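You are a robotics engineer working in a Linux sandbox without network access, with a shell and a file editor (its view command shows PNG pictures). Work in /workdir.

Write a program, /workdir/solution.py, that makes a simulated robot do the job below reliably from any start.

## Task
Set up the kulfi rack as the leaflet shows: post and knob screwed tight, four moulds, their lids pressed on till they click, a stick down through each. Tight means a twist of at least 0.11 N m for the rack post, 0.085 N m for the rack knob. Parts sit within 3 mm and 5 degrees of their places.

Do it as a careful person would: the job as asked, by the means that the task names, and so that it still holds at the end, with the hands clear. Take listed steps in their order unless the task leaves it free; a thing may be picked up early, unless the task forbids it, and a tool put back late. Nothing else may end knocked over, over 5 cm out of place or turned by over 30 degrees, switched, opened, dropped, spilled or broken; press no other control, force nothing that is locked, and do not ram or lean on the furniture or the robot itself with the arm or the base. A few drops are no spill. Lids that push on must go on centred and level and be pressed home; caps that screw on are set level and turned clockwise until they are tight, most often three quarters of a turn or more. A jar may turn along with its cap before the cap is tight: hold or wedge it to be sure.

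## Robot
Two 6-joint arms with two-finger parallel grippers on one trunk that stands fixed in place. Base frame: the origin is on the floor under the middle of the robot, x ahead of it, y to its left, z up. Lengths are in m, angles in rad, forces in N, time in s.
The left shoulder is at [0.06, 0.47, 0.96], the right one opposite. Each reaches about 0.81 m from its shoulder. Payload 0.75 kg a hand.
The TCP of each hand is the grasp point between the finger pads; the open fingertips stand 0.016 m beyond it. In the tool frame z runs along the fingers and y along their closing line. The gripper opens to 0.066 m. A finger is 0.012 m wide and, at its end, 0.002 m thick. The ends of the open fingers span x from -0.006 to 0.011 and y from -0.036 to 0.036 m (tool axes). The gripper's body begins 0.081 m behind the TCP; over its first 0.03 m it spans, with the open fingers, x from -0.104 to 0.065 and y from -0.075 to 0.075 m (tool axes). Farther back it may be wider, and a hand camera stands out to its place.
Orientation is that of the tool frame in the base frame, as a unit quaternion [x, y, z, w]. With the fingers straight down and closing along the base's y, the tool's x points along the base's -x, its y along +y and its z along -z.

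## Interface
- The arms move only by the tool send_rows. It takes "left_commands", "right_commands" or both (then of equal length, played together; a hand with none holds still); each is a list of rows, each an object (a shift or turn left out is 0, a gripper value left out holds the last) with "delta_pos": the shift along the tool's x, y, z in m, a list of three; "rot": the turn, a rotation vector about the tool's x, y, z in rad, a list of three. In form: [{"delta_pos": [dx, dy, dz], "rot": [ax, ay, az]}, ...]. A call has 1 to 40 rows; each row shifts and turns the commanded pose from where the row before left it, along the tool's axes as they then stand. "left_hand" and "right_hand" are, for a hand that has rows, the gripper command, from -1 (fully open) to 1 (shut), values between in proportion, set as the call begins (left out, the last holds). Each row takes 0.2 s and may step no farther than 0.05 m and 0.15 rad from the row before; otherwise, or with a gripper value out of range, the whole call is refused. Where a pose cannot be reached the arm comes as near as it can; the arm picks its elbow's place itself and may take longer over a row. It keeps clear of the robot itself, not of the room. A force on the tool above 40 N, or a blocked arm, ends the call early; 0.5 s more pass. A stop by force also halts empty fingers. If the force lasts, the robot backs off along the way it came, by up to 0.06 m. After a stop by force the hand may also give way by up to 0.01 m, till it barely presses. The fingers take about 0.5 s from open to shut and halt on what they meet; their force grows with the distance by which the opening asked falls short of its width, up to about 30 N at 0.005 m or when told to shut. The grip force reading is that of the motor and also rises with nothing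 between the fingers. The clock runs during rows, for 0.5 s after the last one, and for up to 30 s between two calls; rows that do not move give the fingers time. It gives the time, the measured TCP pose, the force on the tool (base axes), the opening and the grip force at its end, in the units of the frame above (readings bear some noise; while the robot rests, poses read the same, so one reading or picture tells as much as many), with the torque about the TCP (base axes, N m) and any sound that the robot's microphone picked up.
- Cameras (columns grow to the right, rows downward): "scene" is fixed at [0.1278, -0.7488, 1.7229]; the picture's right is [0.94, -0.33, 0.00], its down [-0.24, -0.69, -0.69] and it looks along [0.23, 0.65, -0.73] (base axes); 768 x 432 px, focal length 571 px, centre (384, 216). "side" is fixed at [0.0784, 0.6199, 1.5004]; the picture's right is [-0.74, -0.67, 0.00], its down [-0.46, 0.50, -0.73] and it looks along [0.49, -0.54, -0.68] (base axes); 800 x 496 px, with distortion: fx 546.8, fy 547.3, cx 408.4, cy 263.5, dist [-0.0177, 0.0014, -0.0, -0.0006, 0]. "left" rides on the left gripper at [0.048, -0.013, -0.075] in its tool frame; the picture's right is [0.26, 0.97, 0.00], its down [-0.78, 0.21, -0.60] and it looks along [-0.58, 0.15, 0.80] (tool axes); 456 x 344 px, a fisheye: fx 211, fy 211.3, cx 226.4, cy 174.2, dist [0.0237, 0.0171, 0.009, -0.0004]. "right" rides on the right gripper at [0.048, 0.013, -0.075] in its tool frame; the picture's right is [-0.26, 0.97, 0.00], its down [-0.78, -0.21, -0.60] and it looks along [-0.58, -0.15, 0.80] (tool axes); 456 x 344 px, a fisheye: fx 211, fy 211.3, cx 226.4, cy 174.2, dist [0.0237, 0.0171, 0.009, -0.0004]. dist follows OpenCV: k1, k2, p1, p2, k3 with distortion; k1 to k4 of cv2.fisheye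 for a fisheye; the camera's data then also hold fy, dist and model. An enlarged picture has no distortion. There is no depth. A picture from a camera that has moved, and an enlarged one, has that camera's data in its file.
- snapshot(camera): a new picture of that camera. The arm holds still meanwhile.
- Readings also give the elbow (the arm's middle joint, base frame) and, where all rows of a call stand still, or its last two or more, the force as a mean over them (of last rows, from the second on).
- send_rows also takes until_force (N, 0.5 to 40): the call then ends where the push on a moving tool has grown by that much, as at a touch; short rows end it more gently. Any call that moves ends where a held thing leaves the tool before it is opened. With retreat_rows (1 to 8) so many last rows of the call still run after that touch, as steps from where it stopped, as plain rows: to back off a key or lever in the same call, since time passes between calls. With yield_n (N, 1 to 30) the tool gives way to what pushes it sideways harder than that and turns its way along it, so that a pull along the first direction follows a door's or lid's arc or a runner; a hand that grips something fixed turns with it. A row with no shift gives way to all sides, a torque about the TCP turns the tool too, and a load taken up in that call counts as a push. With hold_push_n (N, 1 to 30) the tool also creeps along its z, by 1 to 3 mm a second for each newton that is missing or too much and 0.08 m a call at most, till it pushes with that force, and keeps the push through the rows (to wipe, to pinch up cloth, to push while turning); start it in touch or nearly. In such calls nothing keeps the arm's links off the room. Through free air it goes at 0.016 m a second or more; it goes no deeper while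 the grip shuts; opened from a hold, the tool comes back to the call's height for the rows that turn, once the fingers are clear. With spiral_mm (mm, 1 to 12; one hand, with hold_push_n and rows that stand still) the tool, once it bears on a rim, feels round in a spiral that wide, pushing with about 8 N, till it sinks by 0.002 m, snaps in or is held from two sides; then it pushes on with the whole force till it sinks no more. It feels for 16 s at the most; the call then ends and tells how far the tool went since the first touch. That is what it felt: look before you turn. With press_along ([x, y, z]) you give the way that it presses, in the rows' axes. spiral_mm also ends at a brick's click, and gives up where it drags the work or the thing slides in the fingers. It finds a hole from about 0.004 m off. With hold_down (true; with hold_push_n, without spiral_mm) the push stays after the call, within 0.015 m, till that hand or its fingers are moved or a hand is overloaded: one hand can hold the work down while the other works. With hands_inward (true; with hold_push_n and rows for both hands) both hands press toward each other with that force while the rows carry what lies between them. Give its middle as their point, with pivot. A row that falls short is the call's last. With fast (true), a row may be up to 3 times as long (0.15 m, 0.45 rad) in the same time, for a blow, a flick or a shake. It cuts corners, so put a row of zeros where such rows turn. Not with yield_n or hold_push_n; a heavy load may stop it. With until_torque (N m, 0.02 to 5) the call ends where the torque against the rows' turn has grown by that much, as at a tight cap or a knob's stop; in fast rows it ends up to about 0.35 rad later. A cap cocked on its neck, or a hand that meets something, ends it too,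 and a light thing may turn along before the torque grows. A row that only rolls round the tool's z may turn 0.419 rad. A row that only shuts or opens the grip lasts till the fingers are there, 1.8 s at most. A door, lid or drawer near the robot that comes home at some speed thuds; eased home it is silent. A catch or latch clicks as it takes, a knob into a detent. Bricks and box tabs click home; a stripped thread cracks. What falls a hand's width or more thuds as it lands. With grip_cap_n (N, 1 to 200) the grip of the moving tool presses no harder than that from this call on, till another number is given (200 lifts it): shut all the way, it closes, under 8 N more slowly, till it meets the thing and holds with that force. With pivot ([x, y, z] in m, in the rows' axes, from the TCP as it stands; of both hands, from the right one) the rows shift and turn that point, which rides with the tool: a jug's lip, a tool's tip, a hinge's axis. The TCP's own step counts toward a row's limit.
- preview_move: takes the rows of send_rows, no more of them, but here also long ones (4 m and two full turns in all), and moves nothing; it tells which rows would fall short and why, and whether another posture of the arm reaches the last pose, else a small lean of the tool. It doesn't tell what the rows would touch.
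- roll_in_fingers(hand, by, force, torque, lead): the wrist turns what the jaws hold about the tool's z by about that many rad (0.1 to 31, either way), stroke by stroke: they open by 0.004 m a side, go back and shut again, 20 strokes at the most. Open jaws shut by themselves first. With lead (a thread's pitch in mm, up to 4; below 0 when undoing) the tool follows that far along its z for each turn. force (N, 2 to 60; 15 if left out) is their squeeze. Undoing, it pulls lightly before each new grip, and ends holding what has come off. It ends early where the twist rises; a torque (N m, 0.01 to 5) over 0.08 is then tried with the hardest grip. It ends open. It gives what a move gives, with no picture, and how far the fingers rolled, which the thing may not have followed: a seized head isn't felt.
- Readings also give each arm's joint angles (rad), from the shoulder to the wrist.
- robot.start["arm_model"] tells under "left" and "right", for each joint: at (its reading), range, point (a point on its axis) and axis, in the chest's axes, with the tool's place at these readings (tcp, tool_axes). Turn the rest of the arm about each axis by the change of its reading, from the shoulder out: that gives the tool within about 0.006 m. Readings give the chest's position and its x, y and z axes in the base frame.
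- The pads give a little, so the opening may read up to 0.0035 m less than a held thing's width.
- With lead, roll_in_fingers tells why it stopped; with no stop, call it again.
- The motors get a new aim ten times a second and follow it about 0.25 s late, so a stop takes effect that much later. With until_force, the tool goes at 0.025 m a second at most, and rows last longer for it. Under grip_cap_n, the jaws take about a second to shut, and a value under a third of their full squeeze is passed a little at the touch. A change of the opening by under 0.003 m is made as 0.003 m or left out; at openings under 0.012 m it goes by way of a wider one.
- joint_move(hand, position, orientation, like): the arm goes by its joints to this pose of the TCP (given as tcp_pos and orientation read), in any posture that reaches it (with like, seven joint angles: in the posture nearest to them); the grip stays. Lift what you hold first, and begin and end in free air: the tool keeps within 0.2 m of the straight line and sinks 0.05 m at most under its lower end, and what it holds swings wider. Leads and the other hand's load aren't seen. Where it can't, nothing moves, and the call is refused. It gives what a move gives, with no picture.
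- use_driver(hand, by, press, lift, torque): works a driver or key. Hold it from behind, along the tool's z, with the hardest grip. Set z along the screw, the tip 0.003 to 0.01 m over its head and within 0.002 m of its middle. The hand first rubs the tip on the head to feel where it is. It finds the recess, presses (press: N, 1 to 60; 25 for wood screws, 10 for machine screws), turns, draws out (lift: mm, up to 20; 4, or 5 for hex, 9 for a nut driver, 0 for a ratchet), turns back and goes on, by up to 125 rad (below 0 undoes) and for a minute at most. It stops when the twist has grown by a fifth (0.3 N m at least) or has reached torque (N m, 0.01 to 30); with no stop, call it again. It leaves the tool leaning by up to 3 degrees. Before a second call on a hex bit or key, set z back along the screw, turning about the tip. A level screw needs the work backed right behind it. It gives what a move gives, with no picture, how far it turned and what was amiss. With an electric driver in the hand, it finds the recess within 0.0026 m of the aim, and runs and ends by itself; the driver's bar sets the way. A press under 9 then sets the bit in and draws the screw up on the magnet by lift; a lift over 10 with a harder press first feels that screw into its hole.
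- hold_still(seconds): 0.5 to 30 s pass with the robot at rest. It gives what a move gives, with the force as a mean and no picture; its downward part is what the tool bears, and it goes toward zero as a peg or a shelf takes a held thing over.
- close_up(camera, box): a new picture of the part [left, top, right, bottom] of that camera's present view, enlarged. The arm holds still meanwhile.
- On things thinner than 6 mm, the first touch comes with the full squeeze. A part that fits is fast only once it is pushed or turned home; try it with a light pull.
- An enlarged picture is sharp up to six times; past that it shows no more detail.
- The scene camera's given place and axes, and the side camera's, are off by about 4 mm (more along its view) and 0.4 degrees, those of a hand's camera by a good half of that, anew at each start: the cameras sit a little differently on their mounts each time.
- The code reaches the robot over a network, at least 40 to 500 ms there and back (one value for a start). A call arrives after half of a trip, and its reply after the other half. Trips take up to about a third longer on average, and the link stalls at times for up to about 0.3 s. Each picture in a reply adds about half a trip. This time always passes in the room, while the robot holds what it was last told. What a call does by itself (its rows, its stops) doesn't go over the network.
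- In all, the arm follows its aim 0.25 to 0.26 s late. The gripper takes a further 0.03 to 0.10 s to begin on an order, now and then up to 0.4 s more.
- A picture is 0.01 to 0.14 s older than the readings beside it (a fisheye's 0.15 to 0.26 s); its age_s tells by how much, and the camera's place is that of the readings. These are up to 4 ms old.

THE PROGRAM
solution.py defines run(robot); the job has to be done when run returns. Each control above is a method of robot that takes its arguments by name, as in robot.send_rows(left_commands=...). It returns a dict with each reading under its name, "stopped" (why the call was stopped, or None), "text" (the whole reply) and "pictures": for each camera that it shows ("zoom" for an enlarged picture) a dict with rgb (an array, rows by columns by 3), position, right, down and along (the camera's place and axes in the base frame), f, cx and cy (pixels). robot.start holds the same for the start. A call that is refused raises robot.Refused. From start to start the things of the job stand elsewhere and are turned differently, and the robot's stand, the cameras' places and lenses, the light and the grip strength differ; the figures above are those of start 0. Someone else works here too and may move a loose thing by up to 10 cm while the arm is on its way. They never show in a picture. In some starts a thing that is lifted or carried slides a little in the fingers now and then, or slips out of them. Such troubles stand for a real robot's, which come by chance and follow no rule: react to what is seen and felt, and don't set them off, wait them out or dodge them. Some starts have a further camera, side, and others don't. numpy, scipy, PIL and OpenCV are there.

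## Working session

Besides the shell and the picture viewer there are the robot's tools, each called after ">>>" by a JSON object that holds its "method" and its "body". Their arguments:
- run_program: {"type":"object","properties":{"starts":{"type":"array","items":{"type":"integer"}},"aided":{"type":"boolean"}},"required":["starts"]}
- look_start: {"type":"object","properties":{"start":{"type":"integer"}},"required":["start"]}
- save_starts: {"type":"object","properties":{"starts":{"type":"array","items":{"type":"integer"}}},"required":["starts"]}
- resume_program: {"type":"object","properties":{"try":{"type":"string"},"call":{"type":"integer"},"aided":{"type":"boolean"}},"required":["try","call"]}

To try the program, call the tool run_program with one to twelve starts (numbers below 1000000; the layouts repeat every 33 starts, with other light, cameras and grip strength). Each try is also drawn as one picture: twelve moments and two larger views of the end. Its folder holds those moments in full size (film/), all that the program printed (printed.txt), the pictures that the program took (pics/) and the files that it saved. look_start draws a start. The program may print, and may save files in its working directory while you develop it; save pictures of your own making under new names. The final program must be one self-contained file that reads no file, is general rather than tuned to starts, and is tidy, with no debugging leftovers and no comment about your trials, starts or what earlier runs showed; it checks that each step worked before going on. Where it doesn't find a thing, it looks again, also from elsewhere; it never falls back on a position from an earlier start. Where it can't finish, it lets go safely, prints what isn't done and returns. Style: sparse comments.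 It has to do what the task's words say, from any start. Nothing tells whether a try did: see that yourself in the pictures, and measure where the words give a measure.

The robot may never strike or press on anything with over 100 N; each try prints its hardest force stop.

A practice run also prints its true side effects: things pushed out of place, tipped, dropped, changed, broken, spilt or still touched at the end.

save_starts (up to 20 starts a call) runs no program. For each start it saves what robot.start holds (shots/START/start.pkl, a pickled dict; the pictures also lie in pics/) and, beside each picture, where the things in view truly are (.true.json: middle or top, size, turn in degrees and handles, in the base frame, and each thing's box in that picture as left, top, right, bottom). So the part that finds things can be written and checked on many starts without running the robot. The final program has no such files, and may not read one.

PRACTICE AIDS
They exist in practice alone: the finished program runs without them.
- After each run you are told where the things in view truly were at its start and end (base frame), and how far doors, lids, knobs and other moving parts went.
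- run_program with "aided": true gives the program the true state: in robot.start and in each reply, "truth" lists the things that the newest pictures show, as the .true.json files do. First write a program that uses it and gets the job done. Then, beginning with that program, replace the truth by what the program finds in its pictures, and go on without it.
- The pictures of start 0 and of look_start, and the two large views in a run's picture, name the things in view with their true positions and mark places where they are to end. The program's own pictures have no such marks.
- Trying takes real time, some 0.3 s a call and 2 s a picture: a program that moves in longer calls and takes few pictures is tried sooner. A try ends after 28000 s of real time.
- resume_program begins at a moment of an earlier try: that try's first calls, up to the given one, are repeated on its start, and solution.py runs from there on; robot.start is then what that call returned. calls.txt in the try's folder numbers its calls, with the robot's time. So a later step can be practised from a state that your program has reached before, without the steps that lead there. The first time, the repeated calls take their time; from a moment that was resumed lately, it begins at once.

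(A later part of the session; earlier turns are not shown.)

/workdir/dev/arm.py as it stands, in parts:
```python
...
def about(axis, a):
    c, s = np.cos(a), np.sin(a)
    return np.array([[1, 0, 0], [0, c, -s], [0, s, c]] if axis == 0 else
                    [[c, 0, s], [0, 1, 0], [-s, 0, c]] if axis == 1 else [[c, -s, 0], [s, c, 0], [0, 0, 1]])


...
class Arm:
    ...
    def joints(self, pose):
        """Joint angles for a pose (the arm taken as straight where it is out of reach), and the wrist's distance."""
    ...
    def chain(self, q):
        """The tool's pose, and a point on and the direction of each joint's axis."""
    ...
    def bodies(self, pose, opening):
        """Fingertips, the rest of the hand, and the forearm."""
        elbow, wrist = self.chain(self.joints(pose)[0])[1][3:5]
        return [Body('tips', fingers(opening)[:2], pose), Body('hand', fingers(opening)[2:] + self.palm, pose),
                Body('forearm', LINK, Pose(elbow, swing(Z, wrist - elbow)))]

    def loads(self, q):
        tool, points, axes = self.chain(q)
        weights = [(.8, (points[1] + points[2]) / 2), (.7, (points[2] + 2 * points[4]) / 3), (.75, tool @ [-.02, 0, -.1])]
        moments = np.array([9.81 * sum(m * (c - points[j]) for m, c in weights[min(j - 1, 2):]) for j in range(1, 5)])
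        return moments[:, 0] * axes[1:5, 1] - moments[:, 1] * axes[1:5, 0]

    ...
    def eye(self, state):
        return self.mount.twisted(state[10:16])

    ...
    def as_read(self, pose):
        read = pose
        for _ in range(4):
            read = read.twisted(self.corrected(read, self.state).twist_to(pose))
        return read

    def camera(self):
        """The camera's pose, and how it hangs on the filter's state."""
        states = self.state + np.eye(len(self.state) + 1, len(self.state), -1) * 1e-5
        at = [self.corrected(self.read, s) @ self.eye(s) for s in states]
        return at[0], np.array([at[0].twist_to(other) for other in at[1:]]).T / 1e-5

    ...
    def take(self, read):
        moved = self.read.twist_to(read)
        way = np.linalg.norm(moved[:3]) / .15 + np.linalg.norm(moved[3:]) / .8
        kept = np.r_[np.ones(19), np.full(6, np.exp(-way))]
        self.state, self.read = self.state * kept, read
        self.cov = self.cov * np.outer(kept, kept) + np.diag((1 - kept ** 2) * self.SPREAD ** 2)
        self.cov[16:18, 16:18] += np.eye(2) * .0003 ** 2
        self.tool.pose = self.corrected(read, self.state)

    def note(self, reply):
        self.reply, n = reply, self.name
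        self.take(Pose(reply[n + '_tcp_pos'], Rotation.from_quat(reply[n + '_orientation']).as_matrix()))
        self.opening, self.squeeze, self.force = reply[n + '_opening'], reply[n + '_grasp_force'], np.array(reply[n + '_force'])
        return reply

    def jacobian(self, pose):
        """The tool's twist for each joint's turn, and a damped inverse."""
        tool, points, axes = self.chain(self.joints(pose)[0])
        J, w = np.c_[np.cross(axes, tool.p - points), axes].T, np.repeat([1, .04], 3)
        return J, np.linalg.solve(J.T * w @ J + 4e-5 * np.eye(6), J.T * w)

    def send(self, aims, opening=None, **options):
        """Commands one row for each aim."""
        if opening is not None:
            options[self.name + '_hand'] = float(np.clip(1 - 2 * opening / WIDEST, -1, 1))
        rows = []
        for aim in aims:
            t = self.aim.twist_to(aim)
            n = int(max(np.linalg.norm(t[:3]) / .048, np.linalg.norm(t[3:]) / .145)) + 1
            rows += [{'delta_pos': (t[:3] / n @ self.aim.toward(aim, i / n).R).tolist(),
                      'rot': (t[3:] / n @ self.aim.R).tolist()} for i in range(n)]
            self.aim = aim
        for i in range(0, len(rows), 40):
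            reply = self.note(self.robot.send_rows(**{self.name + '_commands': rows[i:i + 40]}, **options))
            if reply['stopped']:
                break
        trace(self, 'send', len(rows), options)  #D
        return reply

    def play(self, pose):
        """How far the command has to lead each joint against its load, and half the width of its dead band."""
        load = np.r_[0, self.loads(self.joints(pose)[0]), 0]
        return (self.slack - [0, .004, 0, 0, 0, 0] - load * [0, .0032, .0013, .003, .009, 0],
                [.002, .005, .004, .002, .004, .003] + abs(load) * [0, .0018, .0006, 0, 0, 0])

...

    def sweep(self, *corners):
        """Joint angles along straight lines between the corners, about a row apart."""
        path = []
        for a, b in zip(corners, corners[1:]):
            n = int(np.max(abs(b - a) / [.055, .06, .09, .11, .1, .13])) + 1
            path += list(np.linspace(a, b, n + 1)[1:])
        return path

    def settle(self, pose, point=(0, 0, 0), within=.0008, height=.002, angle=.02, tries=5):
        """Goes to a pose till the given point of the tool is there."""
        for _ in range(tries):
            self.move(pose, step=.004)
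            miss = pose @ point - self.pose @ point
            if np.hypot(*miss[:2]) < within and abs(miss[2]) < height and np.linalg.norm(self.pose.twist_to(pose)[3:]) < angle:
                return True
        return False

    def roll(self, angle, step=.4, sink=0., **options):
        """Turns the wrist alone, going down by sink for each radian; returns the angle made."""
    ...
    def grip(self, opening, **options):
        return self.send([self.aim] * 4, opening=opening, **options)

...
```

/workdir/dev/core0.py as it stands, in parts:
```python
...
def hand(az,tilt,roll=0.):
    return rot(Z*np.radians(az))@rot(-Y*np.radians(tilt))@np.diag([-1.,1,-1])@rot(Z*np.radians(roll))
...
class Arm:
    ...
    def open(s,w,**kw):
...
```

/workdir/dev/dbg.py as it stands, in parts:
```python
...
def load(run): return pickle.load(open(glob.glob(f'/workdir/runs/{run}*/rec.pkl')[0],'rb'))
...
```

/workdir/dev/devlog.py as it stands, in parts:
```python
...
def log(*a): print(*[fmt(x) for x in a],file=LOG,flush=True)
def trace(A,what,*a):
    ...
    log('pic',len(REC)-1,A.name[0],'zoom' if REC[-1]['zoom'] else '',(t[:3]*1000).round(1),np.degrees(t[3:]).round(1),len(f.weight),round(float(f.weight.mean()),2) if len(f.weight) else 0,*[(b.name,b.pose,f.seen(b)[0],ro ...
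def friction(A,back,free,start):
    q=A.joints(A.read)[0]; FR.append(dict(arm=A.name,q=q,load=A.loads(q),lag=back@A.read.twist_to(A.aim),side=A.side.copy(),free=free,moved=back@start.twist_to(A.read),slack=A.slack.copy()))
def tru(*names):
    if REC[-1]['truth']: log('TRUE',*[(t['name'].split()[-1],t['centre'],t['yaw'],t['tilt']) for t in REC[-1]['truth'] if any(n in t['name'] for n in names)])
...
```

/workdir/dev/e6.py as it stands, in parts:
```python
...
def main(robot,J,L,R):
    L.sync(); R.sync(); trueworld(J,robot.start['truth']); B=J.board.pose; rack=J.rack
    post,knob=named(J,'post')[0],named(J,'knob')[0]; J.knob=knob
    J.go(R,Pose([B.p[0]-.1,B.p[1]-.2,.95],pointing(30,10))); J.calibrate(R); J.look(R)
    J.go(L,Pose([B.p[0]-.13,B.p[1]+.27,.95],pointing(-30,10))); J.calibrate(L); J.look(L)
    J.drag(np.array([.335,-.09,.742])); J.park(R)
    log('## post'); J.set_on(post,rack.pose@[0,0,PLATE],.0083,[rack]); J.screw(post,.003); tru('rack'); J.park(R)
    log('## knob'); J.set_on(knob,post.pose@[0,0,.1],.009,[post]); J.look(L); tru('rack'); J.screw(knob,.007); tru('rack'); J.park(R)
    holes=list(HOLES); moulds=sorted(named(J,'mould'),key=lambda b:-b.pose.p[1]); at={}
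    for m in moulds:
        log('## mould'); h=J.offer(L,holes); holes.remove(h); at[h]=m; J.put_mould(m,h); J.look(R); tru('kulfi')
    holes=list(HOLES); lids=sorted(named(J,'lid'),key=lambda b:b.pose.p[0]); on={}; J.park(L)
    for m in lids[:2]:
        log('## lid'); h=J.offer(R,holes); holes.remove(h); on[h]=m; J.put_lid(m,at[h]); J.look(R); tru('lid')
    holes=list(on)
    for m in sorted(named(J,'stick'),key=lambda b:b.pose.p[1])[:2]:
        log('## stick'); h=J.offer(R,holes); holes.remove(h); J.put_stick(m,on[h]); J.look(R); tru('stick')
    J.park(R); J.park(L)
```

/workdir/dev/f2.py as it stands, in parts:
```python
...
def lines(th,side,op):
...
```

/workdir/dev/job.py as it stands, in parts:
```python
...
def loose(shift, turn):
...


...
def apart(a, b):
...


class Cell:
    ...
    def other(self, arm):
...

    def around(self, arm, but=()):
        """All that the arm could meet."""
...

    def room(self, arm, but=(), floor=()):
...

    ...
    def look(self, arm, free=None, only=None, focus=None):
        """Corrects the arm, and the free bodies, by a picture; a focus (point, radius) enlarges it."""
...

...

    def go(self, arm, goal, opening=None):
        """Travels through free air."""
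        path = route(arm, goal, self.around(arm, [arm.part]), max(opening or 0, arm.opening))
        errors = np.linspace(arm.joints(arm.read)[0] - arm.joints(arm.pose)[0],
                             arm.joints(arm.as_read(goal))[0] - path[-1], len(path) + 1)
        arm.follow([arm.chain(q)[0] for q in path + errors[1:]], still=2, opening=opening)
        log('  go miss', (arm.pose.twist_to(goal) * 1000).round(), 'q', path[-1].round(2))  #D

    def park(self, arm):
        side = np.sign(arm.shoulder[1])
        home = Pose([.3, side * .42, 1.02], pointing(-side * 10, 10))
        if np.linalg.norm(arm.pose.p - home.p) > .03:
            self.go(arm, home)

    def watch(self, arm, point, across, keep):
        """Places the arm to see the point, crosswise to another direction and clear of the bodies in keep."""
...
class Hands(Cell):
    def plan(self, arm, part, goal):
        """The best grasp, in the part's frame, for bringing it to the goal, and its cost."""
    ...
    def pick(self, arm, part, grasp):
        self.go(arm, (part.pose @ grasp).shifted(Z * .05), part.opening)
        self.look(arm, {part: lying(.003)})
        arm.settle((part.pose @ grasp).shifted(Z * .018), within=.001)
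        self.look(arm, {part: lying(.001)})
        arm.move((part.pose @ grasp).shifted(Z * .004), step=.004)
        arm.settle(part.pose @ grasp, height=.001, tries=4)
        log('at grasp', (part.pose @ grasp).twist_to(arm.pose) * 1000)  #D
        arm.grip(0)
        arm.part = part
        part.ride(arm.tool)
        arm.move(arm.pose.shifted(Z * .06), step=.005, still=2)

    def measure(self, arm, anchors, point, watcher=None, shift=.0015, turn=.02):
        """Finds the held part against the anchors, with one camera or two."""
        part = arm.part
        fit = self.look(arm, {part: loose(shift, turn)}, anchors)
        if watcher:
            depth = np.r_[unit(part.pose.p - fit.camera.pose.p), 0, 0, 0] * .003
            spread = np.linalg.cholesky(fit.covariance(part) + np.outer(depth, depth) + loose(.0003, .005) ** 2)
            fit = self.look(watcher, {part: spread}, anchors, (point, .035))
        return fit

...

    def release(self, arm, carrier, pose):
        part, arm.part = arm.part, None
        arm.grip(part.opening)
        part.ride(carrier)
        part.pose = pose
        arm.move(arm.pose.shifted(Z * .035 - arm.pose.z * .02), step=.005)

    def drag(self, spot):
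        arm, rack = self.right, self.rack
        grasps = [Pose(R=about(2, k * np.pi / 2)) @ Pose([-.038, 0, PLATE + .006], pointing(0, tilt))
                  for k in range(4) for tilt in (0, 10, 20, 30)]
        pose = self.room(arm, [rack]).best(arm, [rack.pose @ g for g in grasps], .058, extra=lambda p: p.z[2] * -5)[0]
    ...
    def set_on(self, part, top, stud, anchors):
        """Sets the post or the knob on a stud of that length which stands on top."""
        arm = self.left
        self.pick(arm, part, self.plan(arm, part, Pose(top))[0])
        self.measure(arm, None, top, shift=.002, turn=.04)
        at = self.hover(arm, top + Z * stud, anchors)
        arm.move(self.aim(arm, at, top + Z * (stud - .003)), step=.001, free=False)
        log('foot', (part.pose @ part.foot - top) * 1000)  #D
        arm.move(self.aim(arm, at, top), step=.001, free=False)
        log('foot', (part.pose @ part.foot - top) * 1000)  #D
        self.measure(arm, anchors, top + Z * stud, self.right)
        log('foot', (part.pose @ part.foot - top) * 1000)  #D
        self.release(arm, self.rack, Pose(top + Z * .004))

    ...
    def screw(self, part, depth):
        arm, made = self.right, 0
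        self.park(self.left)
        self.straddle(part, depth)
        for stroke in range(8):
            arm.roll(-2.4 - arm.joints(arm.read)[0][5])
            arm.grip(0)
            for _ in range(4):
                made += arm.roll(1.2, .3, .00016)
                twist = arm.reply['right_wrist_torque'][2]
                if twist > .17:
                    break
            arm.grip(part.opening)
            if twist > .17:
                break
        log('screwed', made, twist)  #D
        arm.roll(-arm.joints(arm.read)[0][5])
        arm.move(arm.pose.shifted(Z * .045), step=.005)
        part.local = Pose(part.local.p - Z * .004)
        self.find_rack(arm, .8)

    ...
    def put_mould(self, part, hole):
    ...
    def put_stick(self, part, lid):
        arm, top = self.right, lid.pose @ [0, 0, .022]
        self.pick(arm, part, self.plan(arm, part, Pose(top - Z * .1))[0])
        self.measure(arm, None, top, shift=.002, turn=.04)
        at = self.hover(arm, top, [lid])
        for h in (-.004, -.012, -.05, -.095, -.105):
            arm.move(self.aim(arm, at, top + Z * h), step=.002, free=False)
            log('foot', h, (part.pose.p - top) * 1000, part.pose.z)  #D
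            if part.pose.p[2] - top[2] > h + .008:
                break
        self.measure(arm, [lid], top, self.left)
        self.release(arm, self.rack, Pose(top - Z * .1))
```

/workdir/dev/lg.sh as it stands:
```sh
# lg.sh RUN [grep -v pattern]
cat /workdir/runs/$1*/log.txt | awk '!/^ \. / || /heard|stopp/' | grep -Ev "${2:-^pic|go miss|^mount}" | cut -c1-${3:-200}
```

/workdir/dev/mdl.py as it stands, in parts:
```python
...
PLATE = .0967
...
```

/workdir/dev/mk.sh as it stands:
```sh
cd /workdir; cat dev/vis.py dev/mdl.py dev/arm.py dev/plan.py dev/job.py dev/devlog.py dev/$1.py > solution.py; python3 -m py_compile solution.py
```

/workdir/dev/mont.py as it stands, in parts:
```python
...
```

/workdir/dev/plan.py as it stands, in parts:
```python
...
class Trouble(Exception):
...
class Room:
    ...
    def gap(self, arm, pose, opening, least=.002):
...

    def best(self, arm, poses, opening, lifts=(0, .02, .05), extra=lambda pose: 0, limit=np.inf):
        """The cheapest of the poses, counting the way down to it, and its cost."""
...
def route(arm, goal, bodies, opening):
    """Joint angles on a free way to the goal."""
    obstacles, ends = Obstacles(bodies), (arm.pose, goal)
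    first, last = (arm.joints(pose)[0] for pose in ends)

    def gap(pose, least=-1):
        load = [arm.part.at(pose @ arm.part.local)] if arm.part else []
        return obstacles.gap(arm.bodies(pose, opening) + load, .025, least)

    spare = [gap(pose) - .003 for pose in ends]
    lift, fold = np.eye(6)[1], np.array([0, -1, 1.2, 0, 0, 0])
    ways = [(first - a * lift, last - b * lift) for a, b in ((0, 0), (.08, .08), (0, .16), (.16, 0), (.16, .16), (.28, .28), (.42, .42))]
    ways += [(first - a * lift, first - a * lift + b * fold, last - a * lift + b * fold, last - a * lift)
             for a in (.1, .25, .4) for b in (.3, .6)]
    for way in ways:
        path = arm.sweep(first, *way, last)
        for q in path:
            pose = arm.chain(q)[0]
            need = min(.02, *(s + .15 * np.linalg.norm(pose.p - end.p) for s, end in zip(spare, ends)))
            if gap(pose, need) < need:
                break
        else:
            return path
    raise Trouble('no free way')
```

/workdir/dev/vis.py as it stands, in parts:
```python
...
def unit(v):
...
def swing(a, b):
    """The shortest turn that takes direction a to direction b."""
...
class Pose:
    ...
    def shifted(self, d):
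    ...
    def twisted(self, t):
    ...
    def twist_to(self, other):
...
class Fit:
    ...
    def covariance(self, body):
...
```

>>> {"method": "run_program", "body": {"starts": [12], "aided": true}}

```text
start 12: the program crashed; ended at 582 s after 283 calls; force stops 0; side effects: ku mould2 is still touched; picture: runs/016_start12/film.png
truly, at the start (base frame, m): kulfi mould middle [0.436, 0.03, 0.775], turned -90.0 degrees; bamboo stick middle [0.529, -0.3, 0.809], turned -90.0 degrees; kulfi mould middle [0.436, 0.105, 0.775], turned -90.0 degrees; bamboo stick middle [0.529, -0.335, 0.809], turned -90.0 degrees; kulfi mould middle [0.436, 0.18, 0.775], turned -90.0 degrees; bamboo stick middle [0.529, -0.37, 0.809], turned -90.0 degrees; kulfi mould middle [0.436, 0.255, 0.775], turned -90.0 degrees; bamboo stick middle [0.529, -0.405, 0.809], turned -90.0 degrees; rack post middle [0.304, 0.08, 0.796], turned -90.0 degrees; rack knob middle [0.28, 0.262, 0.757], turned 83.0 degrees; mould lid middle [0.43, -0.46, 0.753], turned 113.0 degrees; mould lid middle [0.394, -0.365, 0.753], turned 91.0 degrees; mould lid middle [0.593, -0.113, 0.753], turned 70.0 degrees; mould lid middle [0.581, -0.324, 0.753], turned 62.0 degrees; kulfi rack middle [0.469, -0.12, 0.794], turned -90.0 degrees; green parts board middle [0.419, -0.12, 0.756], turned -90.0 degrees
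truly, at the end (base frame, m): kulfi mould middle [0.436, 0.03, 0.775], turned -90.0 degrees; bamboo stick middle [0.529, -0.3, 0.809], turned -90.0 degrees; kulfi mould middle [0.436, 0.105, 0.775], turned -90.0 degrees; bamboo stick middle [0.529, -0.335, 0.809], turned -90.0 degrees; kulfi mould middle [0.437, 0.18, 0.832], turned -90.0 degrees; bamboo stick middle [0.529, -0.37, 0.809], turned -90.0 degrees; kulfi mould middle [0.298, -0.051, 0.804], turned -80.0 degrees; bamboo stick middle [0.529, -0.405, 0.809], turned -90.0 degrees; rack post middle [0.335, -0.092, 0.893], turned -139.0 degrees; rack knob middle [0.307, -0.156, 0.762], turned 177.0 degrees; mould lid middle [0.43, -0.46, 0.753], turned 113.0 degrees; mould lid middle [0.394, -0.365, 0.753], turned 91.0 degrees; mould lid middle [0.593, -0.113, 0.753], turned 70.0 degrees; mould lid middle [0.581, -0.324, 0.753], turned 62.0 degrees; kulfi rack middle [0.335, -0.092, 0.794], turned -93.0 degrees; kulfi leaflet middle [0.769, 0.114, 0.863], turned -95.0 degrees
Traceback (most recent call last):
  File "solution.py", line 1115, in run
    try: main(robot,J,J.left,J.right)
         ~~~~^^^^^^^^^^^^^^^^^^^^^^^^
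  File "solution.py", line 1127, in main
    log('## mould'); h=J.offer(L,holes); holes.remove(h); at[h]=m; J.put_mould(m,h); J.look(R); tru('kulfi')
                                                                   ~~~~~~~~~~~^^^^^
  File "solution.py", line 1039, in put_mould
    at = self.hover(arm, top, [self.rack])
  File "solution.py", line 915, in hover
    self.go(arm, self.aim(arm, at, mouth + Z * .03))
    ~~~~~~~^^^^^^^^^^^^^^^^^^^^^^^^^^^^^^^^^^^^^^^^^
  File "solution.py", line 817, in go
    path = route(arm, goal, self.around(arm, [arm.part]), max(opening or 0, arm.opening))
  File "solution.py", line 741, in route
    raise Trouble('no free way')
<run_path>.Trouble: no free way
```

```bash
cd /workdir; sh dev/lg.sh 016
```

```text
## post
plan post [0.9, 0.9, 1.3, 1.6]
at grasp [-0.28 0.24 -0.11 -0.16 0.45 2.44]
over [1.2 0.4 10.9] [-0.005 0.001 1]
over [1.9 -0.1 7.9] [-0.006 0 1]
over [1.34 -0.16 4.91] [0.003 0.003 1]
over [1.57 -0.15 4.93] [0 0 1]
over [-0.34 2.26 2.23] [0.004 -0.013 1]
foot [0.3 -0.7 9.2]
foot [0.19 -2.32 6.65]
foot [0.38 -0.37 6.65]
screwed 25.11 0.21
TRUE (post [0.335, -0.092, 0.893] -139 0) (knob [0.28, 0.262, 0.757] 83 0) (rack [0.335, -0.092, 0.794] -93 0)
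## knob
plan knob [inf, 2.2, 1.5, 1.9, 3.8]
at grasp [-0.15 0.23 -0.19 0.97 2.99 -0.16]
over [0.5 -0.1 8.1] [0.005 -0.031 0.999]
over [0.4 0.7 8.9] [0 -0.004 1]
foot [0.8 -1 17.1]
foot [2.6 0.7 11.4]
foot [3.5 1 11.8]
 . 284 l send 12 [333.5 -74.6 1029] lag [0 -3 -34] F [3 -4 -5] Tz 0.03 op 56.3 0 heard: thud, thud
TRUE (post [0.335, -0.092, 0.893] -139 0) (knob [0.307, -0.156, 0.762] 177 180) (rack [0.335, -0.092, 0.794] -93 0)
screwed 38.33 0.01
TRUE (post [0.335, -0.092, 0.893] -139 0) (knob [0.307, -0.156, 0.762] 177 180) (rack [0.335, -0.092, 0.794] -93 0)
## mould
plan mould [1.6, 1.8, 2.0, 2.5, 4.3, inf, inf, inf]
at grasp [0.41 -0.02 0.88 4.29 1.43 -2.21]
over [-3.6 1.9 13.5] [0.009 -0.01 1]
over [-1.26 2.61 4.56] [0.002 -0.012 1]
over [-1.24 1.3 3.91] [0.002 -0.008 1]
over [-1.48 0.39 4.76] [0.003 0.001 1]
over [-1.38 -0.1 6] [0.002 0.003 1]
foot [-1.2 1.7 37.6] [0.004 0.002 1]
foot 0.016 [-0.2 1.3 16.3] [0.001 -0.001 1]
TRUE (mould [0.436, 0.03, 0.775] -90 90) (mould [0.436, 0.105, 0.775] -90 90) (mould [0.436, 0.18, 0.775] -90 90) (mould [0.298, -0.051, 0.804] -80 0) (rack [0.335, -0.092, 0.794] -93 0)
## mould
plan mould [2.5, 2.7, 2.5, 3.1, 5.9, inf, inf, inf]
at grasp [-0.095 -0.531 0.196 -0.31 0.264 -0.417]
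```

```bash
cd /workdir; awk '/^## knob/,/heard/' runs/016*/log.txt | tail -32 | cut -c1-150; python3 - <<'E'
import sys; sys.path.insert(0,'/workdir/dev')
from dbg import *
F=[f for f in load('016')['fr'] if f['arm']=='left']
i=[k for k,f in enumerate(F) if not f['free']][3]
for f in F[i-9:i+2]: print(f['q'].round(2),'moved',(f['moved']*1000).round(),'side',f['side'][:3].round(1),'lag',(f['lag']*1000).round(),'slack',(f['slack']*1000).round()[:3])
E
```

```text
 . 238 l send 3 [280.1 265.2 770.8] lag [-4 1 1] F [-6 2 4] Tz -0.15 op 55.6 0
 . 239 l send 2 [280.9 264.7 769.8] lag [-4 1 0] F [-5 1 5] Tz -0.12 op 55.6 0
at grasp [-0.15 0.23 -0.19 0.97 2.99 -0.16]
 . 241 l send 4 {'left_hand': 1.0} [281.8 264.6 769.5] lag [-3 1 0] F [-5 2 5] Tz -0.01 op 34.3 32
 . 245 l send 15 [279.5 265.4 825.9] lag [-5 1 -11] F [4 -1 -8] Tz 0.15 op 34.3 33
pic 30 l  [0 -0.2 0.6] [0.1 0 0] 249 0.69 (knob <[278.3 262.4 800.1] z[0.023 0.02 1.0]> 47 0.7)
 . 251 l send 23 [335.5 -90.7 1006] lag [-1 3 -9] F [-8 14 -3] Tz -0.04 op 34.3 32
  go miss [0 0 -2 6 4 1] q [-1.06 0.73 0.94 -0.22 0.83 0.33]
pic 31 l  [-0.7 -1.2 0.7] [0.1 0 0] 522 0.72 (knob <[336.4 -95.3 979.2] z[0.006 -0.003 1.0]> 62 0.64)
 . 258 r send 23 {'right_hand': -1.0} [251.5 -161.1 1039] lag [1 -1 3] F [0 0 5] Tz -0.25 op 65.8 0
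  go miss [0 1 -3 3 -4 -2] q [1.24 -0.19 2.09 -0.79 0.61 1.08]
pic 32 r  [-0.7 -0.1 0.9] [0.4 0 0.2] 650 0.68
 . 261 l send 6 [333.4 -90.4 985.2] lag [-1 0 -9] F [2 -4 4] Tz -0.05 op 34.3 32
 . 262 l send 2 [334.6 -90.1 983.8] lag [0 -1 -33] F [9 -15 0] Tz -0.06 op 34.3 32
 . 264 l send 3 [333.9 -89 983.5] lag [0 -1 -35] F [3 -5 -5] Tz 0.02 op 34.3 32
pic 33 l  [0 0.1 -0.6] [0 0 0] 157 0.67 (knob <[335.4 -91.9 955.6] z[0.003 -0.009 1.0]> 64 0.61)
pic 34 r zoom [0 0.5 -0.6] [0 0 0] 221 0.53 (knob <[335.4 -92.4 954.9] z[0.005 -0.031 0.999]> 67 0.64)
over [0.5 -0.1 8.1] [0.005 -0.031 0.999]
 . 266 l send 2 [334.8 -88.9 984.9] lag [-1 -2 -32] F [10 -17 0] Tz -0.08 op 34.3 32
 . 268 l send 2 [333.5 -87.5 983.8] lag [-1 -1 -32] F [4 -8 -3] Tz 0.06 op 34.3 32
pic 35 l  [-0.1 0.1 -0.2] [0 0 0] 151 0.68 (knob <[335.2 -91.0 956.6] z[-0.001 0.017 1.0]> 63 0.65)
pic 36 r zoom [0.3 0.3 -0.2] [0 0 0] 218 0.56 (knob <[335.3 -91.7 955.8] z[0.0 -0.004 1.0]> 69 0.69)
over [0.4 0.7 8.9] [0 -0.004 1]
 . 272 l send 13 [334.5 -88.5 983.3] lag [-1 -1 -22] F [6 -11 2] Tz -0.03 op 34.3 32
foot [0.8 -1 17.1]
 . 277 l send 18 [336.1 -86.8 977.6] lag [0 1 -22] F [6 -10 2] Tz -0.05 op 34.3 32
foot [2.6 0.7 11.4]
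pic 37 l  [0.5 -0.2 -0.2] [0 0 0] 152 0.69 (knob <[338.6 -91.1 950.2] z[-0.018 0.032 0.999]> 63 0.66)
pic 38 r zoom [0.3 -0.1 -0.2] [0 0 0] 218 0.57 (knob <[338.5 -91.4 949.6] z[-0.024 0.012 1.0]> 80 0.65)
foot [3.5 1 11.8]
 . 281 l send 4 {'left_hand': -0.6969696969696968} [336.3 -86.7 977.3] lag [0 1 -22] F [-3 5 -3] Tz 0.06 op 56.3 0
 . 284 l send 12 [333.5 -74.6 1029] lag [0 -3 -34] F [3 -4 -5] Tz 0.03 op 56.3 0 heard: thud, thud
[-0.35  0.73  1.94 -0.79  1.02  2.63] moved [-1.  5. -5. -0.  0.  1.] side [ 0.4  1.  -1. ] lag [ 3.  2. -7. -7. -3.  8.] slack [ 3. 10. -1.]
[-0.35  0.56  1.94 -0.72  1.15  2.5 ] moved [   1. -156.  -13.   61.  143. -132.] side [ 0.4 -1.   0.7] lag [  2. -38.  -0.  -2.   4.  -2.] slack [ 2.  8. -1.]
[-1.05  0.74  0.91 -0.23  0.87  0.35] moved [ -505.  1182. -2607.  1492.  1084. -2422.] side [-1.  1. -1.] lag [ -1.  -6. -12.  -1.  -6.  -2.] slack [ 1.  0. -0.]
[-1.06  0.74  0.97 -0.24  0.8   0.37] moved [ -3.   3.  67. -13. -67.  20.] side [-1.  1.  1.] lag [  0. -15.   6.  -3. -14.   6.] slack [ 1.  2. -0.]
[-1.06  0.74  0.98 -0.23  0.79  0.37] moved [  0.  -0.   6.   6. -10.  -1.] side [-0.4 -1.   1. ] lag [  2. -53.   2.  -6.  -5.   6.] slack [1. 2. 2.]
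[-1.05  0.74  0.98 -0.23  0.8   0.37] moved [ 1. -0. -2. -1. 10.  1.] side [ 0. -1.  1.] lag [  2. -57.   3.  -8.  -5.   5.] slack [ 1. -2.  2.]
[-1.05  0.73  1.02 -0.26  0.74  0.4 ] moved [  3. -18.  42. -31. -57.  28.] side [ 1. -1.  1.] lag [  3. -54.   6.  -5.  -7.   3.] slack [ 1. -6.  2.]
[-1.05  0.72  1.02 -0.26  0.75  0.4 ] moved [-0. -2.  3.  0.  7. -1.] side [ 0.9 -1.   1. ] lag [  3. -52.   5.  -5.  -7.   0.] slack [ 1. -6.  3.]
[-1.05  0.72  1.04 -0.27  0.72  0.41] moved [ -0.  -3.  16. -12. -30.  16.] side [ 0.9 -1.   1. ] lag [  2. -42.  15.  -5. -19.   1.] slack [ 1. -6.  3.]
[-1.05  0.72  1.06 -0.27  0.7   0.42] moved [  2.  -0.  22.   0. -26.   4.] side [ 0.9 -1.   1. ] lag [  0. -36.   4. -10.  -9.   4.] slack [ 1. -6.  3.]
[-1.04  0.64  1.01 -0.24  0.82  0.37] moved [  7. -66. -65.  26. 124. -36.] side [ 1. -1. -1.] lag [  3. -53.  -2.  -3.  -3.   2.] slack [ 1. -6.  3.]
```

```bash
cd /workdir; python3 - <<'E'
s=open('dev/arm.py').read()
a=s.index("    def jacobian");b=s.index("    def send")
s=s[:a]+s[b:]
a=s.index("    def play");b=s.index("    def sweep")
s=s[:a]+'''    def play(self, q):
        """How far the command has to lead each joint against its load, and half the width of its dead band."""
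        load = np.r_[0, self.loads(q), 0]
        return (self.slack - [0, .004, 0, 0, 0, 0] - load * [0, .0032, .0013, .003, .009, 0],
                [.0015, .005, .003, .002, .003, .002] + abs(load) * [0, .0018, .0006, 0, 0, 0])

    def sync(self):
        """Makes the commanded pose known again."""
        self.aim, self.side = self.chain(self.angles + self.play(self.angles)[0])[0], np.zeros(6)
        self.note(self.robot.joint_move(hand=self.name, position=self.aim.p.tolist(), like=self.reply[self.name + '_joint angles'],
                                        orientation=Rotation.from_matrix(self.aim.R).as_quat().tolist()))
        trace(self, 'sync')  #D

    def follow(self, path, still=1, free=True, **options):
        """Goes through joint angles as read, leading each joint by its friction, which it learns in free air."""
        start = turning = self.angles
        aims = []
        for q in path:
            sag, band = self.play(q)
            self.side = np.where(abs(q - turning) > .0005 + .15 * band, np.sign(q - turning), self.side)
            step = ((q - turning) * self.side > 0) * (q - turning)
            turning = turning + step
            self.slack *= np.exp(-np.linalg.norm(step[:3]) / 2)
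            aims.append(self.chain(q + sag + self.side * band)[0])
        reply = self.send(aims + aims[-1:] * still, **options)
        miss = path[-1] - self.angles
        friction(self, free, start)  #D
        if free:
            moving = (miss * self.side > 0) | (abs(self.angles - start) > .003)
            self.slack += np.clip([.35, .6, .5, .15, .3, .15] * miss * moving, -.008, .008)
        return reply

    def move(self, *poses, step=.004, turn=.1, **options):
        """Goes in straight lines."""
        reads = [self.read]
        for goal in map(self.as_read, poses):
            at, t = reads[-1], reads[-1].twist_to(goal)
            n = int(max(np.linalg.norm(t[:3]) / step, np.linalg.norm(t[3:]) / turn)) + 1
            reads += [at.twisted(t * (i + 1) / n) for i in range(n)]
        return self.follow([self.joints(read)[0] for read in reads[1:]], **options)

'''+s[b:]
s=s.replace("        self.state, self.read = self.state * kept, read\n","        self.state, self.read, self.angles = self.state * kept, read, self.joints(read)[0]\n")
s=s.replace("self.move(pose, step=.004)","self.move(pose)")
open('dev/arm.py','w').write(s)

s=open('dev/devlog.py').read()
a=s.index("def friction");b=s.index("def tru(")
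s=s[:a]+'''def friction(A,free,start):
    q=A.angles; FR.append(dict(arm=A.name,q=q,load=A.loads(q),lag=A.joints(A.aim)[0]-q,side=A.side.copy(),free=free,moved=q-start,slack=A.slack.copy()))
'''+s[b:]
open('dev/devlog.py','w').write(s)

s=open('dev/plan.py').read()
a=s.index("    lift, fold =");
s=s[:a]+'''    lift, fold, rng = np.eye(6)[1], np.array([0, -1, 1.2, 0, 0, 0]), np.random.default_rng(0)
    ways = [(first - a * lift, last - b * lift) for a, b in ((0, 0), (.08, .08), (0, .16), (.16, 0), (.16, .16), (.28, .28))]
    ways += [(first - a * lift, first - a * lift + b * fold, last - a * lift + b * fold, last - a * lift)
             for a in (.1, .25) for b in (.3, .6)]
    for a, b, share in rng.uniform(0, [.3, .3, 1], (40, 3)):
        middle = first + share * (last - first) - .3 * lift + rng.normal(0, [.25, .2, .3, .2, .3, .2])
        ways.append((first - a * lift, np.clip(middle, [-2, -.9, .3, -2.7, .25, -2.8], [2, 1.3, 2.5, 2.7, 2.05, 2.8]), last - b * lift))
    for way in ways:
        path = arm.sweep(first, *way, last)
        for q in sorted(path, key=lambda q: rng.random()):
            pose = arm.chain(q)[0]
            need = min(.02, *(s + .15 * np.linalg.norm(pose.p - end.p) for s, end in zip(spare, ends)))
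            if gap(pose, need) < need:
                break
        else:
            return path
    log('no way', spare, obstacles.nearest, first, last)  #D
    return None
'''
open('dev/plan.py','w').write(s)

s=open('dev/job.py').read()
a=s.index("        path = route(");b=s.index("        log('  go miss'")
s=s[:a]+'''        way = lambda: route(arm, goal, self.around(arm, [arm.part]), max(opening or 0, arm.opening))
        path = way() or (first and self.park(self.other(arm), False) and way())
        if not path:
            raise Trouble('no free way')
        errors = np.linspace(arm.angles - arm.joints(arm.pose)[0], arm.joints(arm.as_read(goal))[0] - path[-1], len(path) + 1)
        arm.follow(path + errors[1:], still=2, opening=opening)
'''+s[b:]
s=s.replace("def go(self, arm, goal, opening=None):\n        \"\"\"Travels through free air.\"\"\"","def go(self, arm, goal, opening=None, first=True):\n        \"\"\"Travels through free air, sending the other arm home if it is in the way.\"\"\"")
s=s.replace("def park(self, arm):","def park(self, arm, first=True):").replace("            self.go(arm, home)\n","            self.go(arm, home, first=first)\n            return True\n")
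s=s.replace("arm.joints(arm.read)[0]","arm.angles").replace(", step=.004","")
a=s.index("    def measure");b=s.index("    def release")
s=s[:a]+'''    def measure(self, arm, anchors, point, watcher=None, shift=.0005, turn=.004):
        """Finds the held part against the anchors, with one camera or two; it may have slid and turned by so much."""
        part = arm.part
        fit = self.look(arm, {part: np.linalg.cholesky(part.cov + loose(shift, turn) ** 2)}, anchors)
        depth = np.r_[unit(part.pose.p - fit.camera.pose.p), 0, 0, 0] * .002
        part.cov = fit.covariance(part) + np.outer(depth, depth) + loose(.0003, .003) ** 2
        if watcher:
            fit = self.look(watcher, {part: np.linalg.cholesky(part.cov)}, anchors, (point, .035))
            part.cov = fit.covariance(part)
        return fit

    def aim(self, arm, foot):
        """The hand's pose with the held part's foot at a point, righting the part if it leans."""
        part = arm.part
        if (part.carried @ part.local.z)[2] < np.cos(.025):
            part.carried = swing(part.carried @ part.local.z, Z) @ part.carried
        return Pose(foot - part.carried @ (part.local @ part.foot), part.carried)

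    def hover(self, arm, mouth, anchors, within=.001):
        """Brings the held part's foot a few millimetres over a point, watched by the other hand."""
        part, watcher = arm.part, self.other(arm)
        seat = Pose(mouth - part.foot)
        poses = [seat @ Pose(R=about(2, np.radians(k))) @ part.local.inv for k in range(0, 360, 10)]
        at = self.room(arm, [part], anchors).best(arm, poses, part.opening, (0, .03))[0]
        part.carried = at.R
        self.go(arm, self.aim(arm, mouth + Z * .035))
        self.measure(arm, None, mouth, shift=.002, turn=.04)
        self.watch(watcher, mouth, at.z, arm.bodies(at, part.opening))
        arm.move(self.aim(arm, mouth + Z * .025))
        for height in .018, .011, .006, .004:
            arm.move(self.aim(arm, mouth + Z * height))
            self.measure(arm, anchors, mouth, watcher)
            log('over', (part.pose @ part.foot - mouth) * 1000, part.pose.z)  #D
            if height < .015 and apart(part.pose @ part.foot, mouth) < within:
                break
        arm.move(self.aim(arm, mouth + Z * .003))
        log('over', (part.pose @ part.foot - mouth) * 1000, part.pose.z)  #D

    def enter(self, arm, mouth, depth):
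        """Lowers the held part's foot into a mouth, feeling round for it if need be; tells whether it went that deep."""
        part = arm.part
        sunk = lambda: mouth[2] - (part.pose @ part.foot)[2] > depth
        arm.move(self.aim(arm, mouth - Z * (depth + .003)), step=.001, free=False)
        log('enter', (part.pose @ part.foot - mouth) * 1000)  #D
        for radius in .001, .002:
            if not sunk():
                turns = np.linspace(0, 2 * np.pi, 9)
                ring = [mouth + [radius * np.cos(a), radius * np.sin(a), -depth - .005] for a in turns]
                arm.move(*[self.aim(arm, p) for p in ring + [mouth - Z * (depth + .005)]], step=.001, free=False)
                log('enter', (part.pose @ part.foot - mouth) * 1000)  #D
        return sunk()

'''+s[b:]
s=s.replace("        arm.part = part\n","        arm.part, part.cov = part, loose(.001, .01) ** 2\n")
a=s.index("        at = self.hover(arm, top + Z * stud");b=s.index("        self.release(arm, self.rack, Pose(top + Z * .004))")
s=s[:a]+'''        self.hover(arm, top + Z * stud, anchors)
        self.enter(arm, top + Z * stud, .003)
        self.measure(arm, anchors, top + Z * stud, self.right, .002, .02)
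        log('foot', (part.pose @ part.foot - top) * 1000)  #D
'''+s[b:]
s=s.replace("at = self.hover(arm, top, [self.rack])","self.hover(arm, top, [self.rack], .003)").replace("at = self.hover(","self.hover(").replace("self.aim(arm, at, ","self.aim(arm, ")
s=s.replace('''        for h in (-.004, -.012, -.05, -.095, -.105):''','''        self.enter(arm, top, .004)
        for h in (-.012, -.05, -.095, -.105):''')
open('dev/job.py','w').write(s)
E
sh dev/mk.sh e6
```

```text
(no output)
```

>>> {"method": "run_program", "body": {"starts": [12], "aided": true}}

```text
start 12: the program crashed; ended at 643 s after 301 calls; force stops 0; side effects: ku mould1 is still touched; picture: runs/017_start12/film.png
truly, at the start (base frame, m): kulfi mould middle [0.436, 0.03, 0.775], turned -90.0 degrees; bamboo stick middle [0.529, -0.3, 0.809], turned -90.0 degrees; kulfi mould middle [0.436, 0.105, 0.775], turned -90.0 degrees; bamboo stick middle [0.529, -0.335, 0.809], turned -90.0 degrees; kulfi mould middle [0.436, 0.18, 0.775], turned -90.0 degrees; bamboo stick middle [0.529, -0.37, 0.809], turned -90.0 degrees; kulfi mould middle [0.436, 0.255, 0.775], turned -90.0 degrees; bamboo stick middle [0.529, -0.405, 0.809], turned -90.0 degrees; rack post middle [0.304, 0.08, 0.796], turned -90.0 degrees; rack knob middle [0.28, 0.262, 0.757], turned 83.0 degrees; mould lid middle [0.43, -0.46, 0.753], turned 113.0 degrees; mould lid middle [0.394, -0.365, 0.753], turned 91.0 degrees; mould lid middle [0.593, -0.113, 0.753], turned 70.0 degrees; mould lid middle [0.581, -0.324, 0.753], turned 62.0 degrees; kulfi rack middle [0.469, -0.12, 0.794], turned -90.0 degrees; green parts board middle [0.419, -0.12, 0.756], turned -90.0 degrees
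truly, at the end (base frame, m): kulfi mould middle [0.436, 0.03, 0.775], turned -90.0 degrees; bamboo stick middle [0.529, -0.3, 0.809], turned -90.0 degrees; kulfi mould middle [0.436, 0.105, 0.834], turned -90.0 degrees; bamboo stick middle [0.529, -0.335, 0.809], turned -90.0 degrees; kulfi mould middle [0.35, -0.051, 0.804], turned -141.0 degrees; bamboo stick middle [0.529, -0.37, 0.809], turned -90.0 degrees; kulfi mould middle [0.382, -0.118, 0.804], turned 129.0 degrees; bamboo stick middle [0.529, -0.405, 0.809], turned -90.0 degrees; rack post middle [0.332, -0.101, 0.893], turned -24.0 degrees; rack knob middle [0.332, -0.101, 0.953], turned -33.0 degrees; mould lid middle [0.43, -0.46, 0.753], turned 113.0 degrees; mould lid middle [0.394, -0.365, 0.753], turned 91.0 degrees; mould lid middle [0.593, -0.113, 0.753], turned 70.0 degrees; mould lid middle [0.581, -0.324, 0.753], turned 62.0 degrees; kulfi rack middle [0.332, -0.101, 0.794], turned 25.0 degrees; green parts board middle [0.419, -0.12, 0.756], turned -90.0 degrees
Traceback (most recent call last):
  File "solution.py", line 1134, in run
    try: main(robot,J,J.left,J.right)
         ~~~~^^^^^^^^^^^^^^^^^^^^^^^^
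  File "solution.py", line 1146, in main
    log('## mould'); h=J.offer(L,holes); holes.remove(h); at[h]=m; J.put_mould(m,h); J.look(R); tru('kulfi')
                                                                   ~~~~~~~~~~~^^^^^
  File "solution.py", line 1057, in put_mould
    self.hover(arm, top, [self.rack], .003)
    ~~~~~~~~~~^^^^^^^^^^^^^^^^^^^^^^^^^^^^^
  File "solution.py", line 920, in hover
    part.carried = at.R
                   ^^^^
AttributeError: 'NoneType' object has no attribute 'R'
```

```bash
cd /workdir; sh dev/lg.sh 017
```

```text
## post
plan post [0.9, 0.9, 1.3, 1.6]
at grasp [0.17 0.03 0.75 -2.37 0.63 1.23]
over [1.3 -0.1 16] [-0.01 0.007 1]
over [1.1 0.6 9.7] [-0.008 0.005 1]
over [0.62 0.16 5.73] [-0.006 0.003 1]
over [0.01 -0.86 1.83] [-0.005 0.013 1]
enter [0.01 -1.42 -2.75]
enter [1.48 -3.05 -4.62]
foot [-0.04 0.02 4.61]
screwed 26.31 0.31
TRUE (post [0.336, -0.093, 0.893] 156 0) (knob [0.28, 0.262, 0.757] 83 0) (rack [0.336, -0.093, 0.794] -154 0)
## knob
plan knob [inf, 2.4, 1.5, 1.9, 3.8]
at grasp [0.2 -0.26 0.47 -2.5 1.99 1.04]
over [0.5 -1.4 17.4] [0.012 -0.04 0.999]
over [0.6 0 9.3] [0.004 -0.005 1]
over [0.39 -0.1 6.95] [0.001 0.001 1]
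enter [0.01 -1.24 -2.6]
enter [0 -0.76 -2.75]
enter [-0.29 -1.44 -2.83]
foot [-0.22 -0.46 6.56]
TRUE (post [0.337, -0.094, 0.893] 157 0) (knob [0.337, -0.094, 0.959] 141 0) (rack [0.337, -0.094, 0.794] -154 0)
screwed 38.31 0.1
TRUE (post [0.336, -0.097, 0.893] 116 0) (knob [0.336, -0.097, 0.953] 107 0) (rack [0.336, -0.097, 0.794] 165 0)
## mould
plan mould [1.6, 1.7, 1.8, 2.5, 3.7, 4.9, inf, inf]
at grasp [0.57 0.39 -0.07 -1.63 -0.98 2.4]
over [-3.9 1.8 17.1] [0.019 -0.008 1]
over [-3.1 1.8 10.8] [0.023 -0.008 1]
over [-2.07 1.92 3.4] [0.023 -0.013 1]
over [-0.72 0.92 2.39] [0.024 -0.011 1]
foot [0.8 2.2 34.3] [0.013 -0.016 1]
foot 0.002 [1.49 0.8 2] [0.015 -0.021 1]
TRUE (mould [0.436, 0.03, 0.775] -90 90) (mould [0.436, 0.105, 0.775] -90 90) (mould [0.436, 0.18, 0.775] -90 90) (mould [0.31, -0.05, 0.804] -100 0) (rack [0.336, -0.097, 0.794] 165 0)
## mould
plan mould [1.6, 1.7, 1.8, 2.1, 2.4, 3.1, 4.2, 7.9]
at grasp [-1.07 0.34 -1.88 1.6 4.81 0.3]
over [-0.2 -0.4 21.1] [0.001 0 1]
over [1.2 -0.3 11.5] [0.001 -0.007 1]
over [0.39 -0.78 4.07] [0.002 -0.01 1]
foot [0.6 -2.3 34.2] [-0.004 -0.015 1]
foot 0.002 [0 -0.95 2.69] [-0.002 -0.017 1]
TRUE (mould [0.436, 0.03, 0.775] -90 90) (mould [0.436, 0.105, 0.775] -90 90) (mould [0.35, -0.051, 0.804] -141 0) (mould [0.382, -0.118, 0.804] 129 0) (rack [0.332, -0.101, 0.794] 25 0)
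## mould
plan mould [inf, inf, inf, inf, inf, inf, inf, inf]
at grasp [0.22 -0.4 -0.95 1.47 0.7 -1.64]
```

```bash
cd /workdir; python3 - <<'E'
s=open('dev/job.py').read()
a=s.index("        for stroke in range(8):");b=s.index("        log('screwed'")
s=s[:a]+'''        for stroke in range(11):
            arm.roll(-2.4 - arm.angles[5])
            arm.grip(0)
            arm.send([arm.aim.shifted(-Z * .003)])
            for _ in range(4):
                made += arm.roll(1.2, .3, .00016)
                twist = arm.reply['right_wrist_torque'][2]
                if twist > .17:
                    break
            if twist > .17:  #T
                for k in range(4): arm.send([arm.aim.shifted(-Z * .003)]); arm.roll(.15, .05); log('more', arm.reply['right_wrist_torque'][2], arm.pose.p)  #T
                arm.send([arm.aim.shifted(Z * .012)])  #T
            arm.send([arm.aim.shifted(Z * .003)])
            arm.grip(part.opening)
            if twist > .17:
                break
'''+s[b:]
s=s.replace("part.local = Pose(part.local.p - Z * .004)","part.local = Pose(Z * (PLATE + .1 * (part is self.knob)))")
s=s.replace("self.release(arm, self.rack, Pose(top + Z * .004))","self.release(arm, self.rack, Pose(top + Z * (stud - .003)))")
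s=s.replace('''        arm.move(arm.pose.shifted(Z * .035 - arm.pose.z * .02), step=.005)
''','''        arm.move(arm.pose.shifted(Z * .035 - arm.pose.z * .02), step=.005)
        self.look(self.other(arm), {part: loose(.002, .02)}, focus=(part.pose.p, .05))
        log('left at', (pose.inv @ part.pose))  #D
        part.pose = pose
        self.park(self.other(arm))
''')
open('dev/job.py','w').write(s)
s=open('dev/e6.py').read()
s=s.replace("J.put_mould(m,h); J.look(R); tru('kulfi')","J.put_mould(m,h); tru('kulfi rack')").replace("; J.look(R); tru('lid')","; tru('lid')").replace("; J.look(R); tru('stick')","; tru('stick')").replace(" J.look(L); tru('rack');","")
open('dev/e6.py','w').write(s)
E
sh dev/mk.sh e6
```

```text
(no output)
```

>>> {"method": "run_program", "body": {"starts": [12], "aided": true}}

```text
start 12: the program crashed; ended at 908 s after 446 calls; force stops 0; side effects: ku lid1 is still touched; picture: runs/018_start12/film.png
truly, at the start (base frame, m): kulfi mould middle [0.436, 0.03, 0.775], turned -90.0 degrees; bamboo stick middle [0.529, -0.3, 0.809], turned -90.0 degrees; kulfi mould middle [0.436, 0.105, 0.775], turned -90.0 degrees; bamboo stick middle [0.529, -0.335, 0.809], turned -90.0 degrees; kulfi mould middle [0.436, 0.18, 0.775], turned -90.0 degrees; bamboo stick middle [0.529, -0.37, 0.809], turned -90.0 degrees; kulfi mould middle [0.436, 0.255, 0.775], turned -90.0 degrees; bamboo stick middle [0.529, -0.405, 0.809], turned -90.0 degrees; rack post middle [0.304, 0.08, 0.796], turned -90.0 degrees; rack knob middle [0.28, 0.262, 0.757], turned 83.0 degrees; mould lid middle [0.43, -0.46, 0.753], turned 113.0 degrees; mould lid middle [0.394, -0.365, 0.753], turned 91.0 degrees; mould lid middle [0.593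, -0.113, 0.753], turned 70.0 degrees; mould lid middle [0.581, -0.324, 0.753], turned 62.0 degrees; kulfi rack middle [0.469, -0.12, 0.794], turned -90.0 degrees; green parts board middle [0.419, -0.12, 0.756], turned -90.0 degrees
truly, at the end (base frame, m): kulfi mould middle [0.303, -0.067, 0.804], turned -171.0 degrees; bamboo stick middle [0.529, -0.3, 0.809], turned -90.0 degrees; kulfi mould middle [0.347, -0.166, 0.804], turned 55.0 degrees; bamboo stick middle [0.529, -0.335, 0.809], turned -90.0 degrees; kulfi mould middle [0.374, -0.095, 0.804], turned 143.0 degrees; bamboo stick middle [0.529, -0.37, 0.809], turned -90.0 degrees; kulfi mould middle [0.277, -0.138, 0.804], turned -3.0 degrees; bamboo stick middle [0.529, -0.405, 0.809], turned -90.0 degrees; rack post middle [0.325, -0.116, 0.893], turned 169.0 degrees; rack knob middle [0.325, -0.116, 0.953], turned 176.0 degrees; mould lid middle [0.43, -0.46, 0.753], turned 113.0 degrees; mould lid middle [0.396, -0.366, 0.813], turned 90.0 degrees; mould lid middle [0.593, -0.113, 0.753], turned 70.0 degrees; mould lid middle [0.581, -0.324, 0.753], turned 62.0 degrees; green parts board middle [0.419, -0.12, 0.756], turned -90.0 degrees; kulfi rack middle [0.325, -0.116, 0.794], turned -111.0 degrees
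Traceback (most recent call last):
  File "solution.py", line 1143, in run
    try: main(robot,J,J.left,J.right)
         ~~~~^^^^^^^^^^^^^^^^^^^^^^^^
  File "solution.py", line 1158, in main
    log('## lid'); h=J.offer(R,holes); holes.remove(h); on[h]=m; J.put_lid(m,at[h]); tru('lid')
                                                                 ~~~~~~~~~^^^^^^^^^
  File "solution.py", line 1080, in put_lid
    self.hover(arm, top, [mould, self.rack])
    ~~~~~~~~~~^^^^^^^^^^^^^^^^^^^^^^^^^^^^^^
  File "solution.py", line 921, in hover
    self.go(arm, self.aim(arm, mouth + Z * .035))
    ~~~~~~~^^^^^^^^^^^^^^^^^^^^^^^^^^^^^^^^^^^^^^
  File "solution.py", line 819, in go
    raise Trouble('no free way')
<run_path>.Trouble: no free way
```

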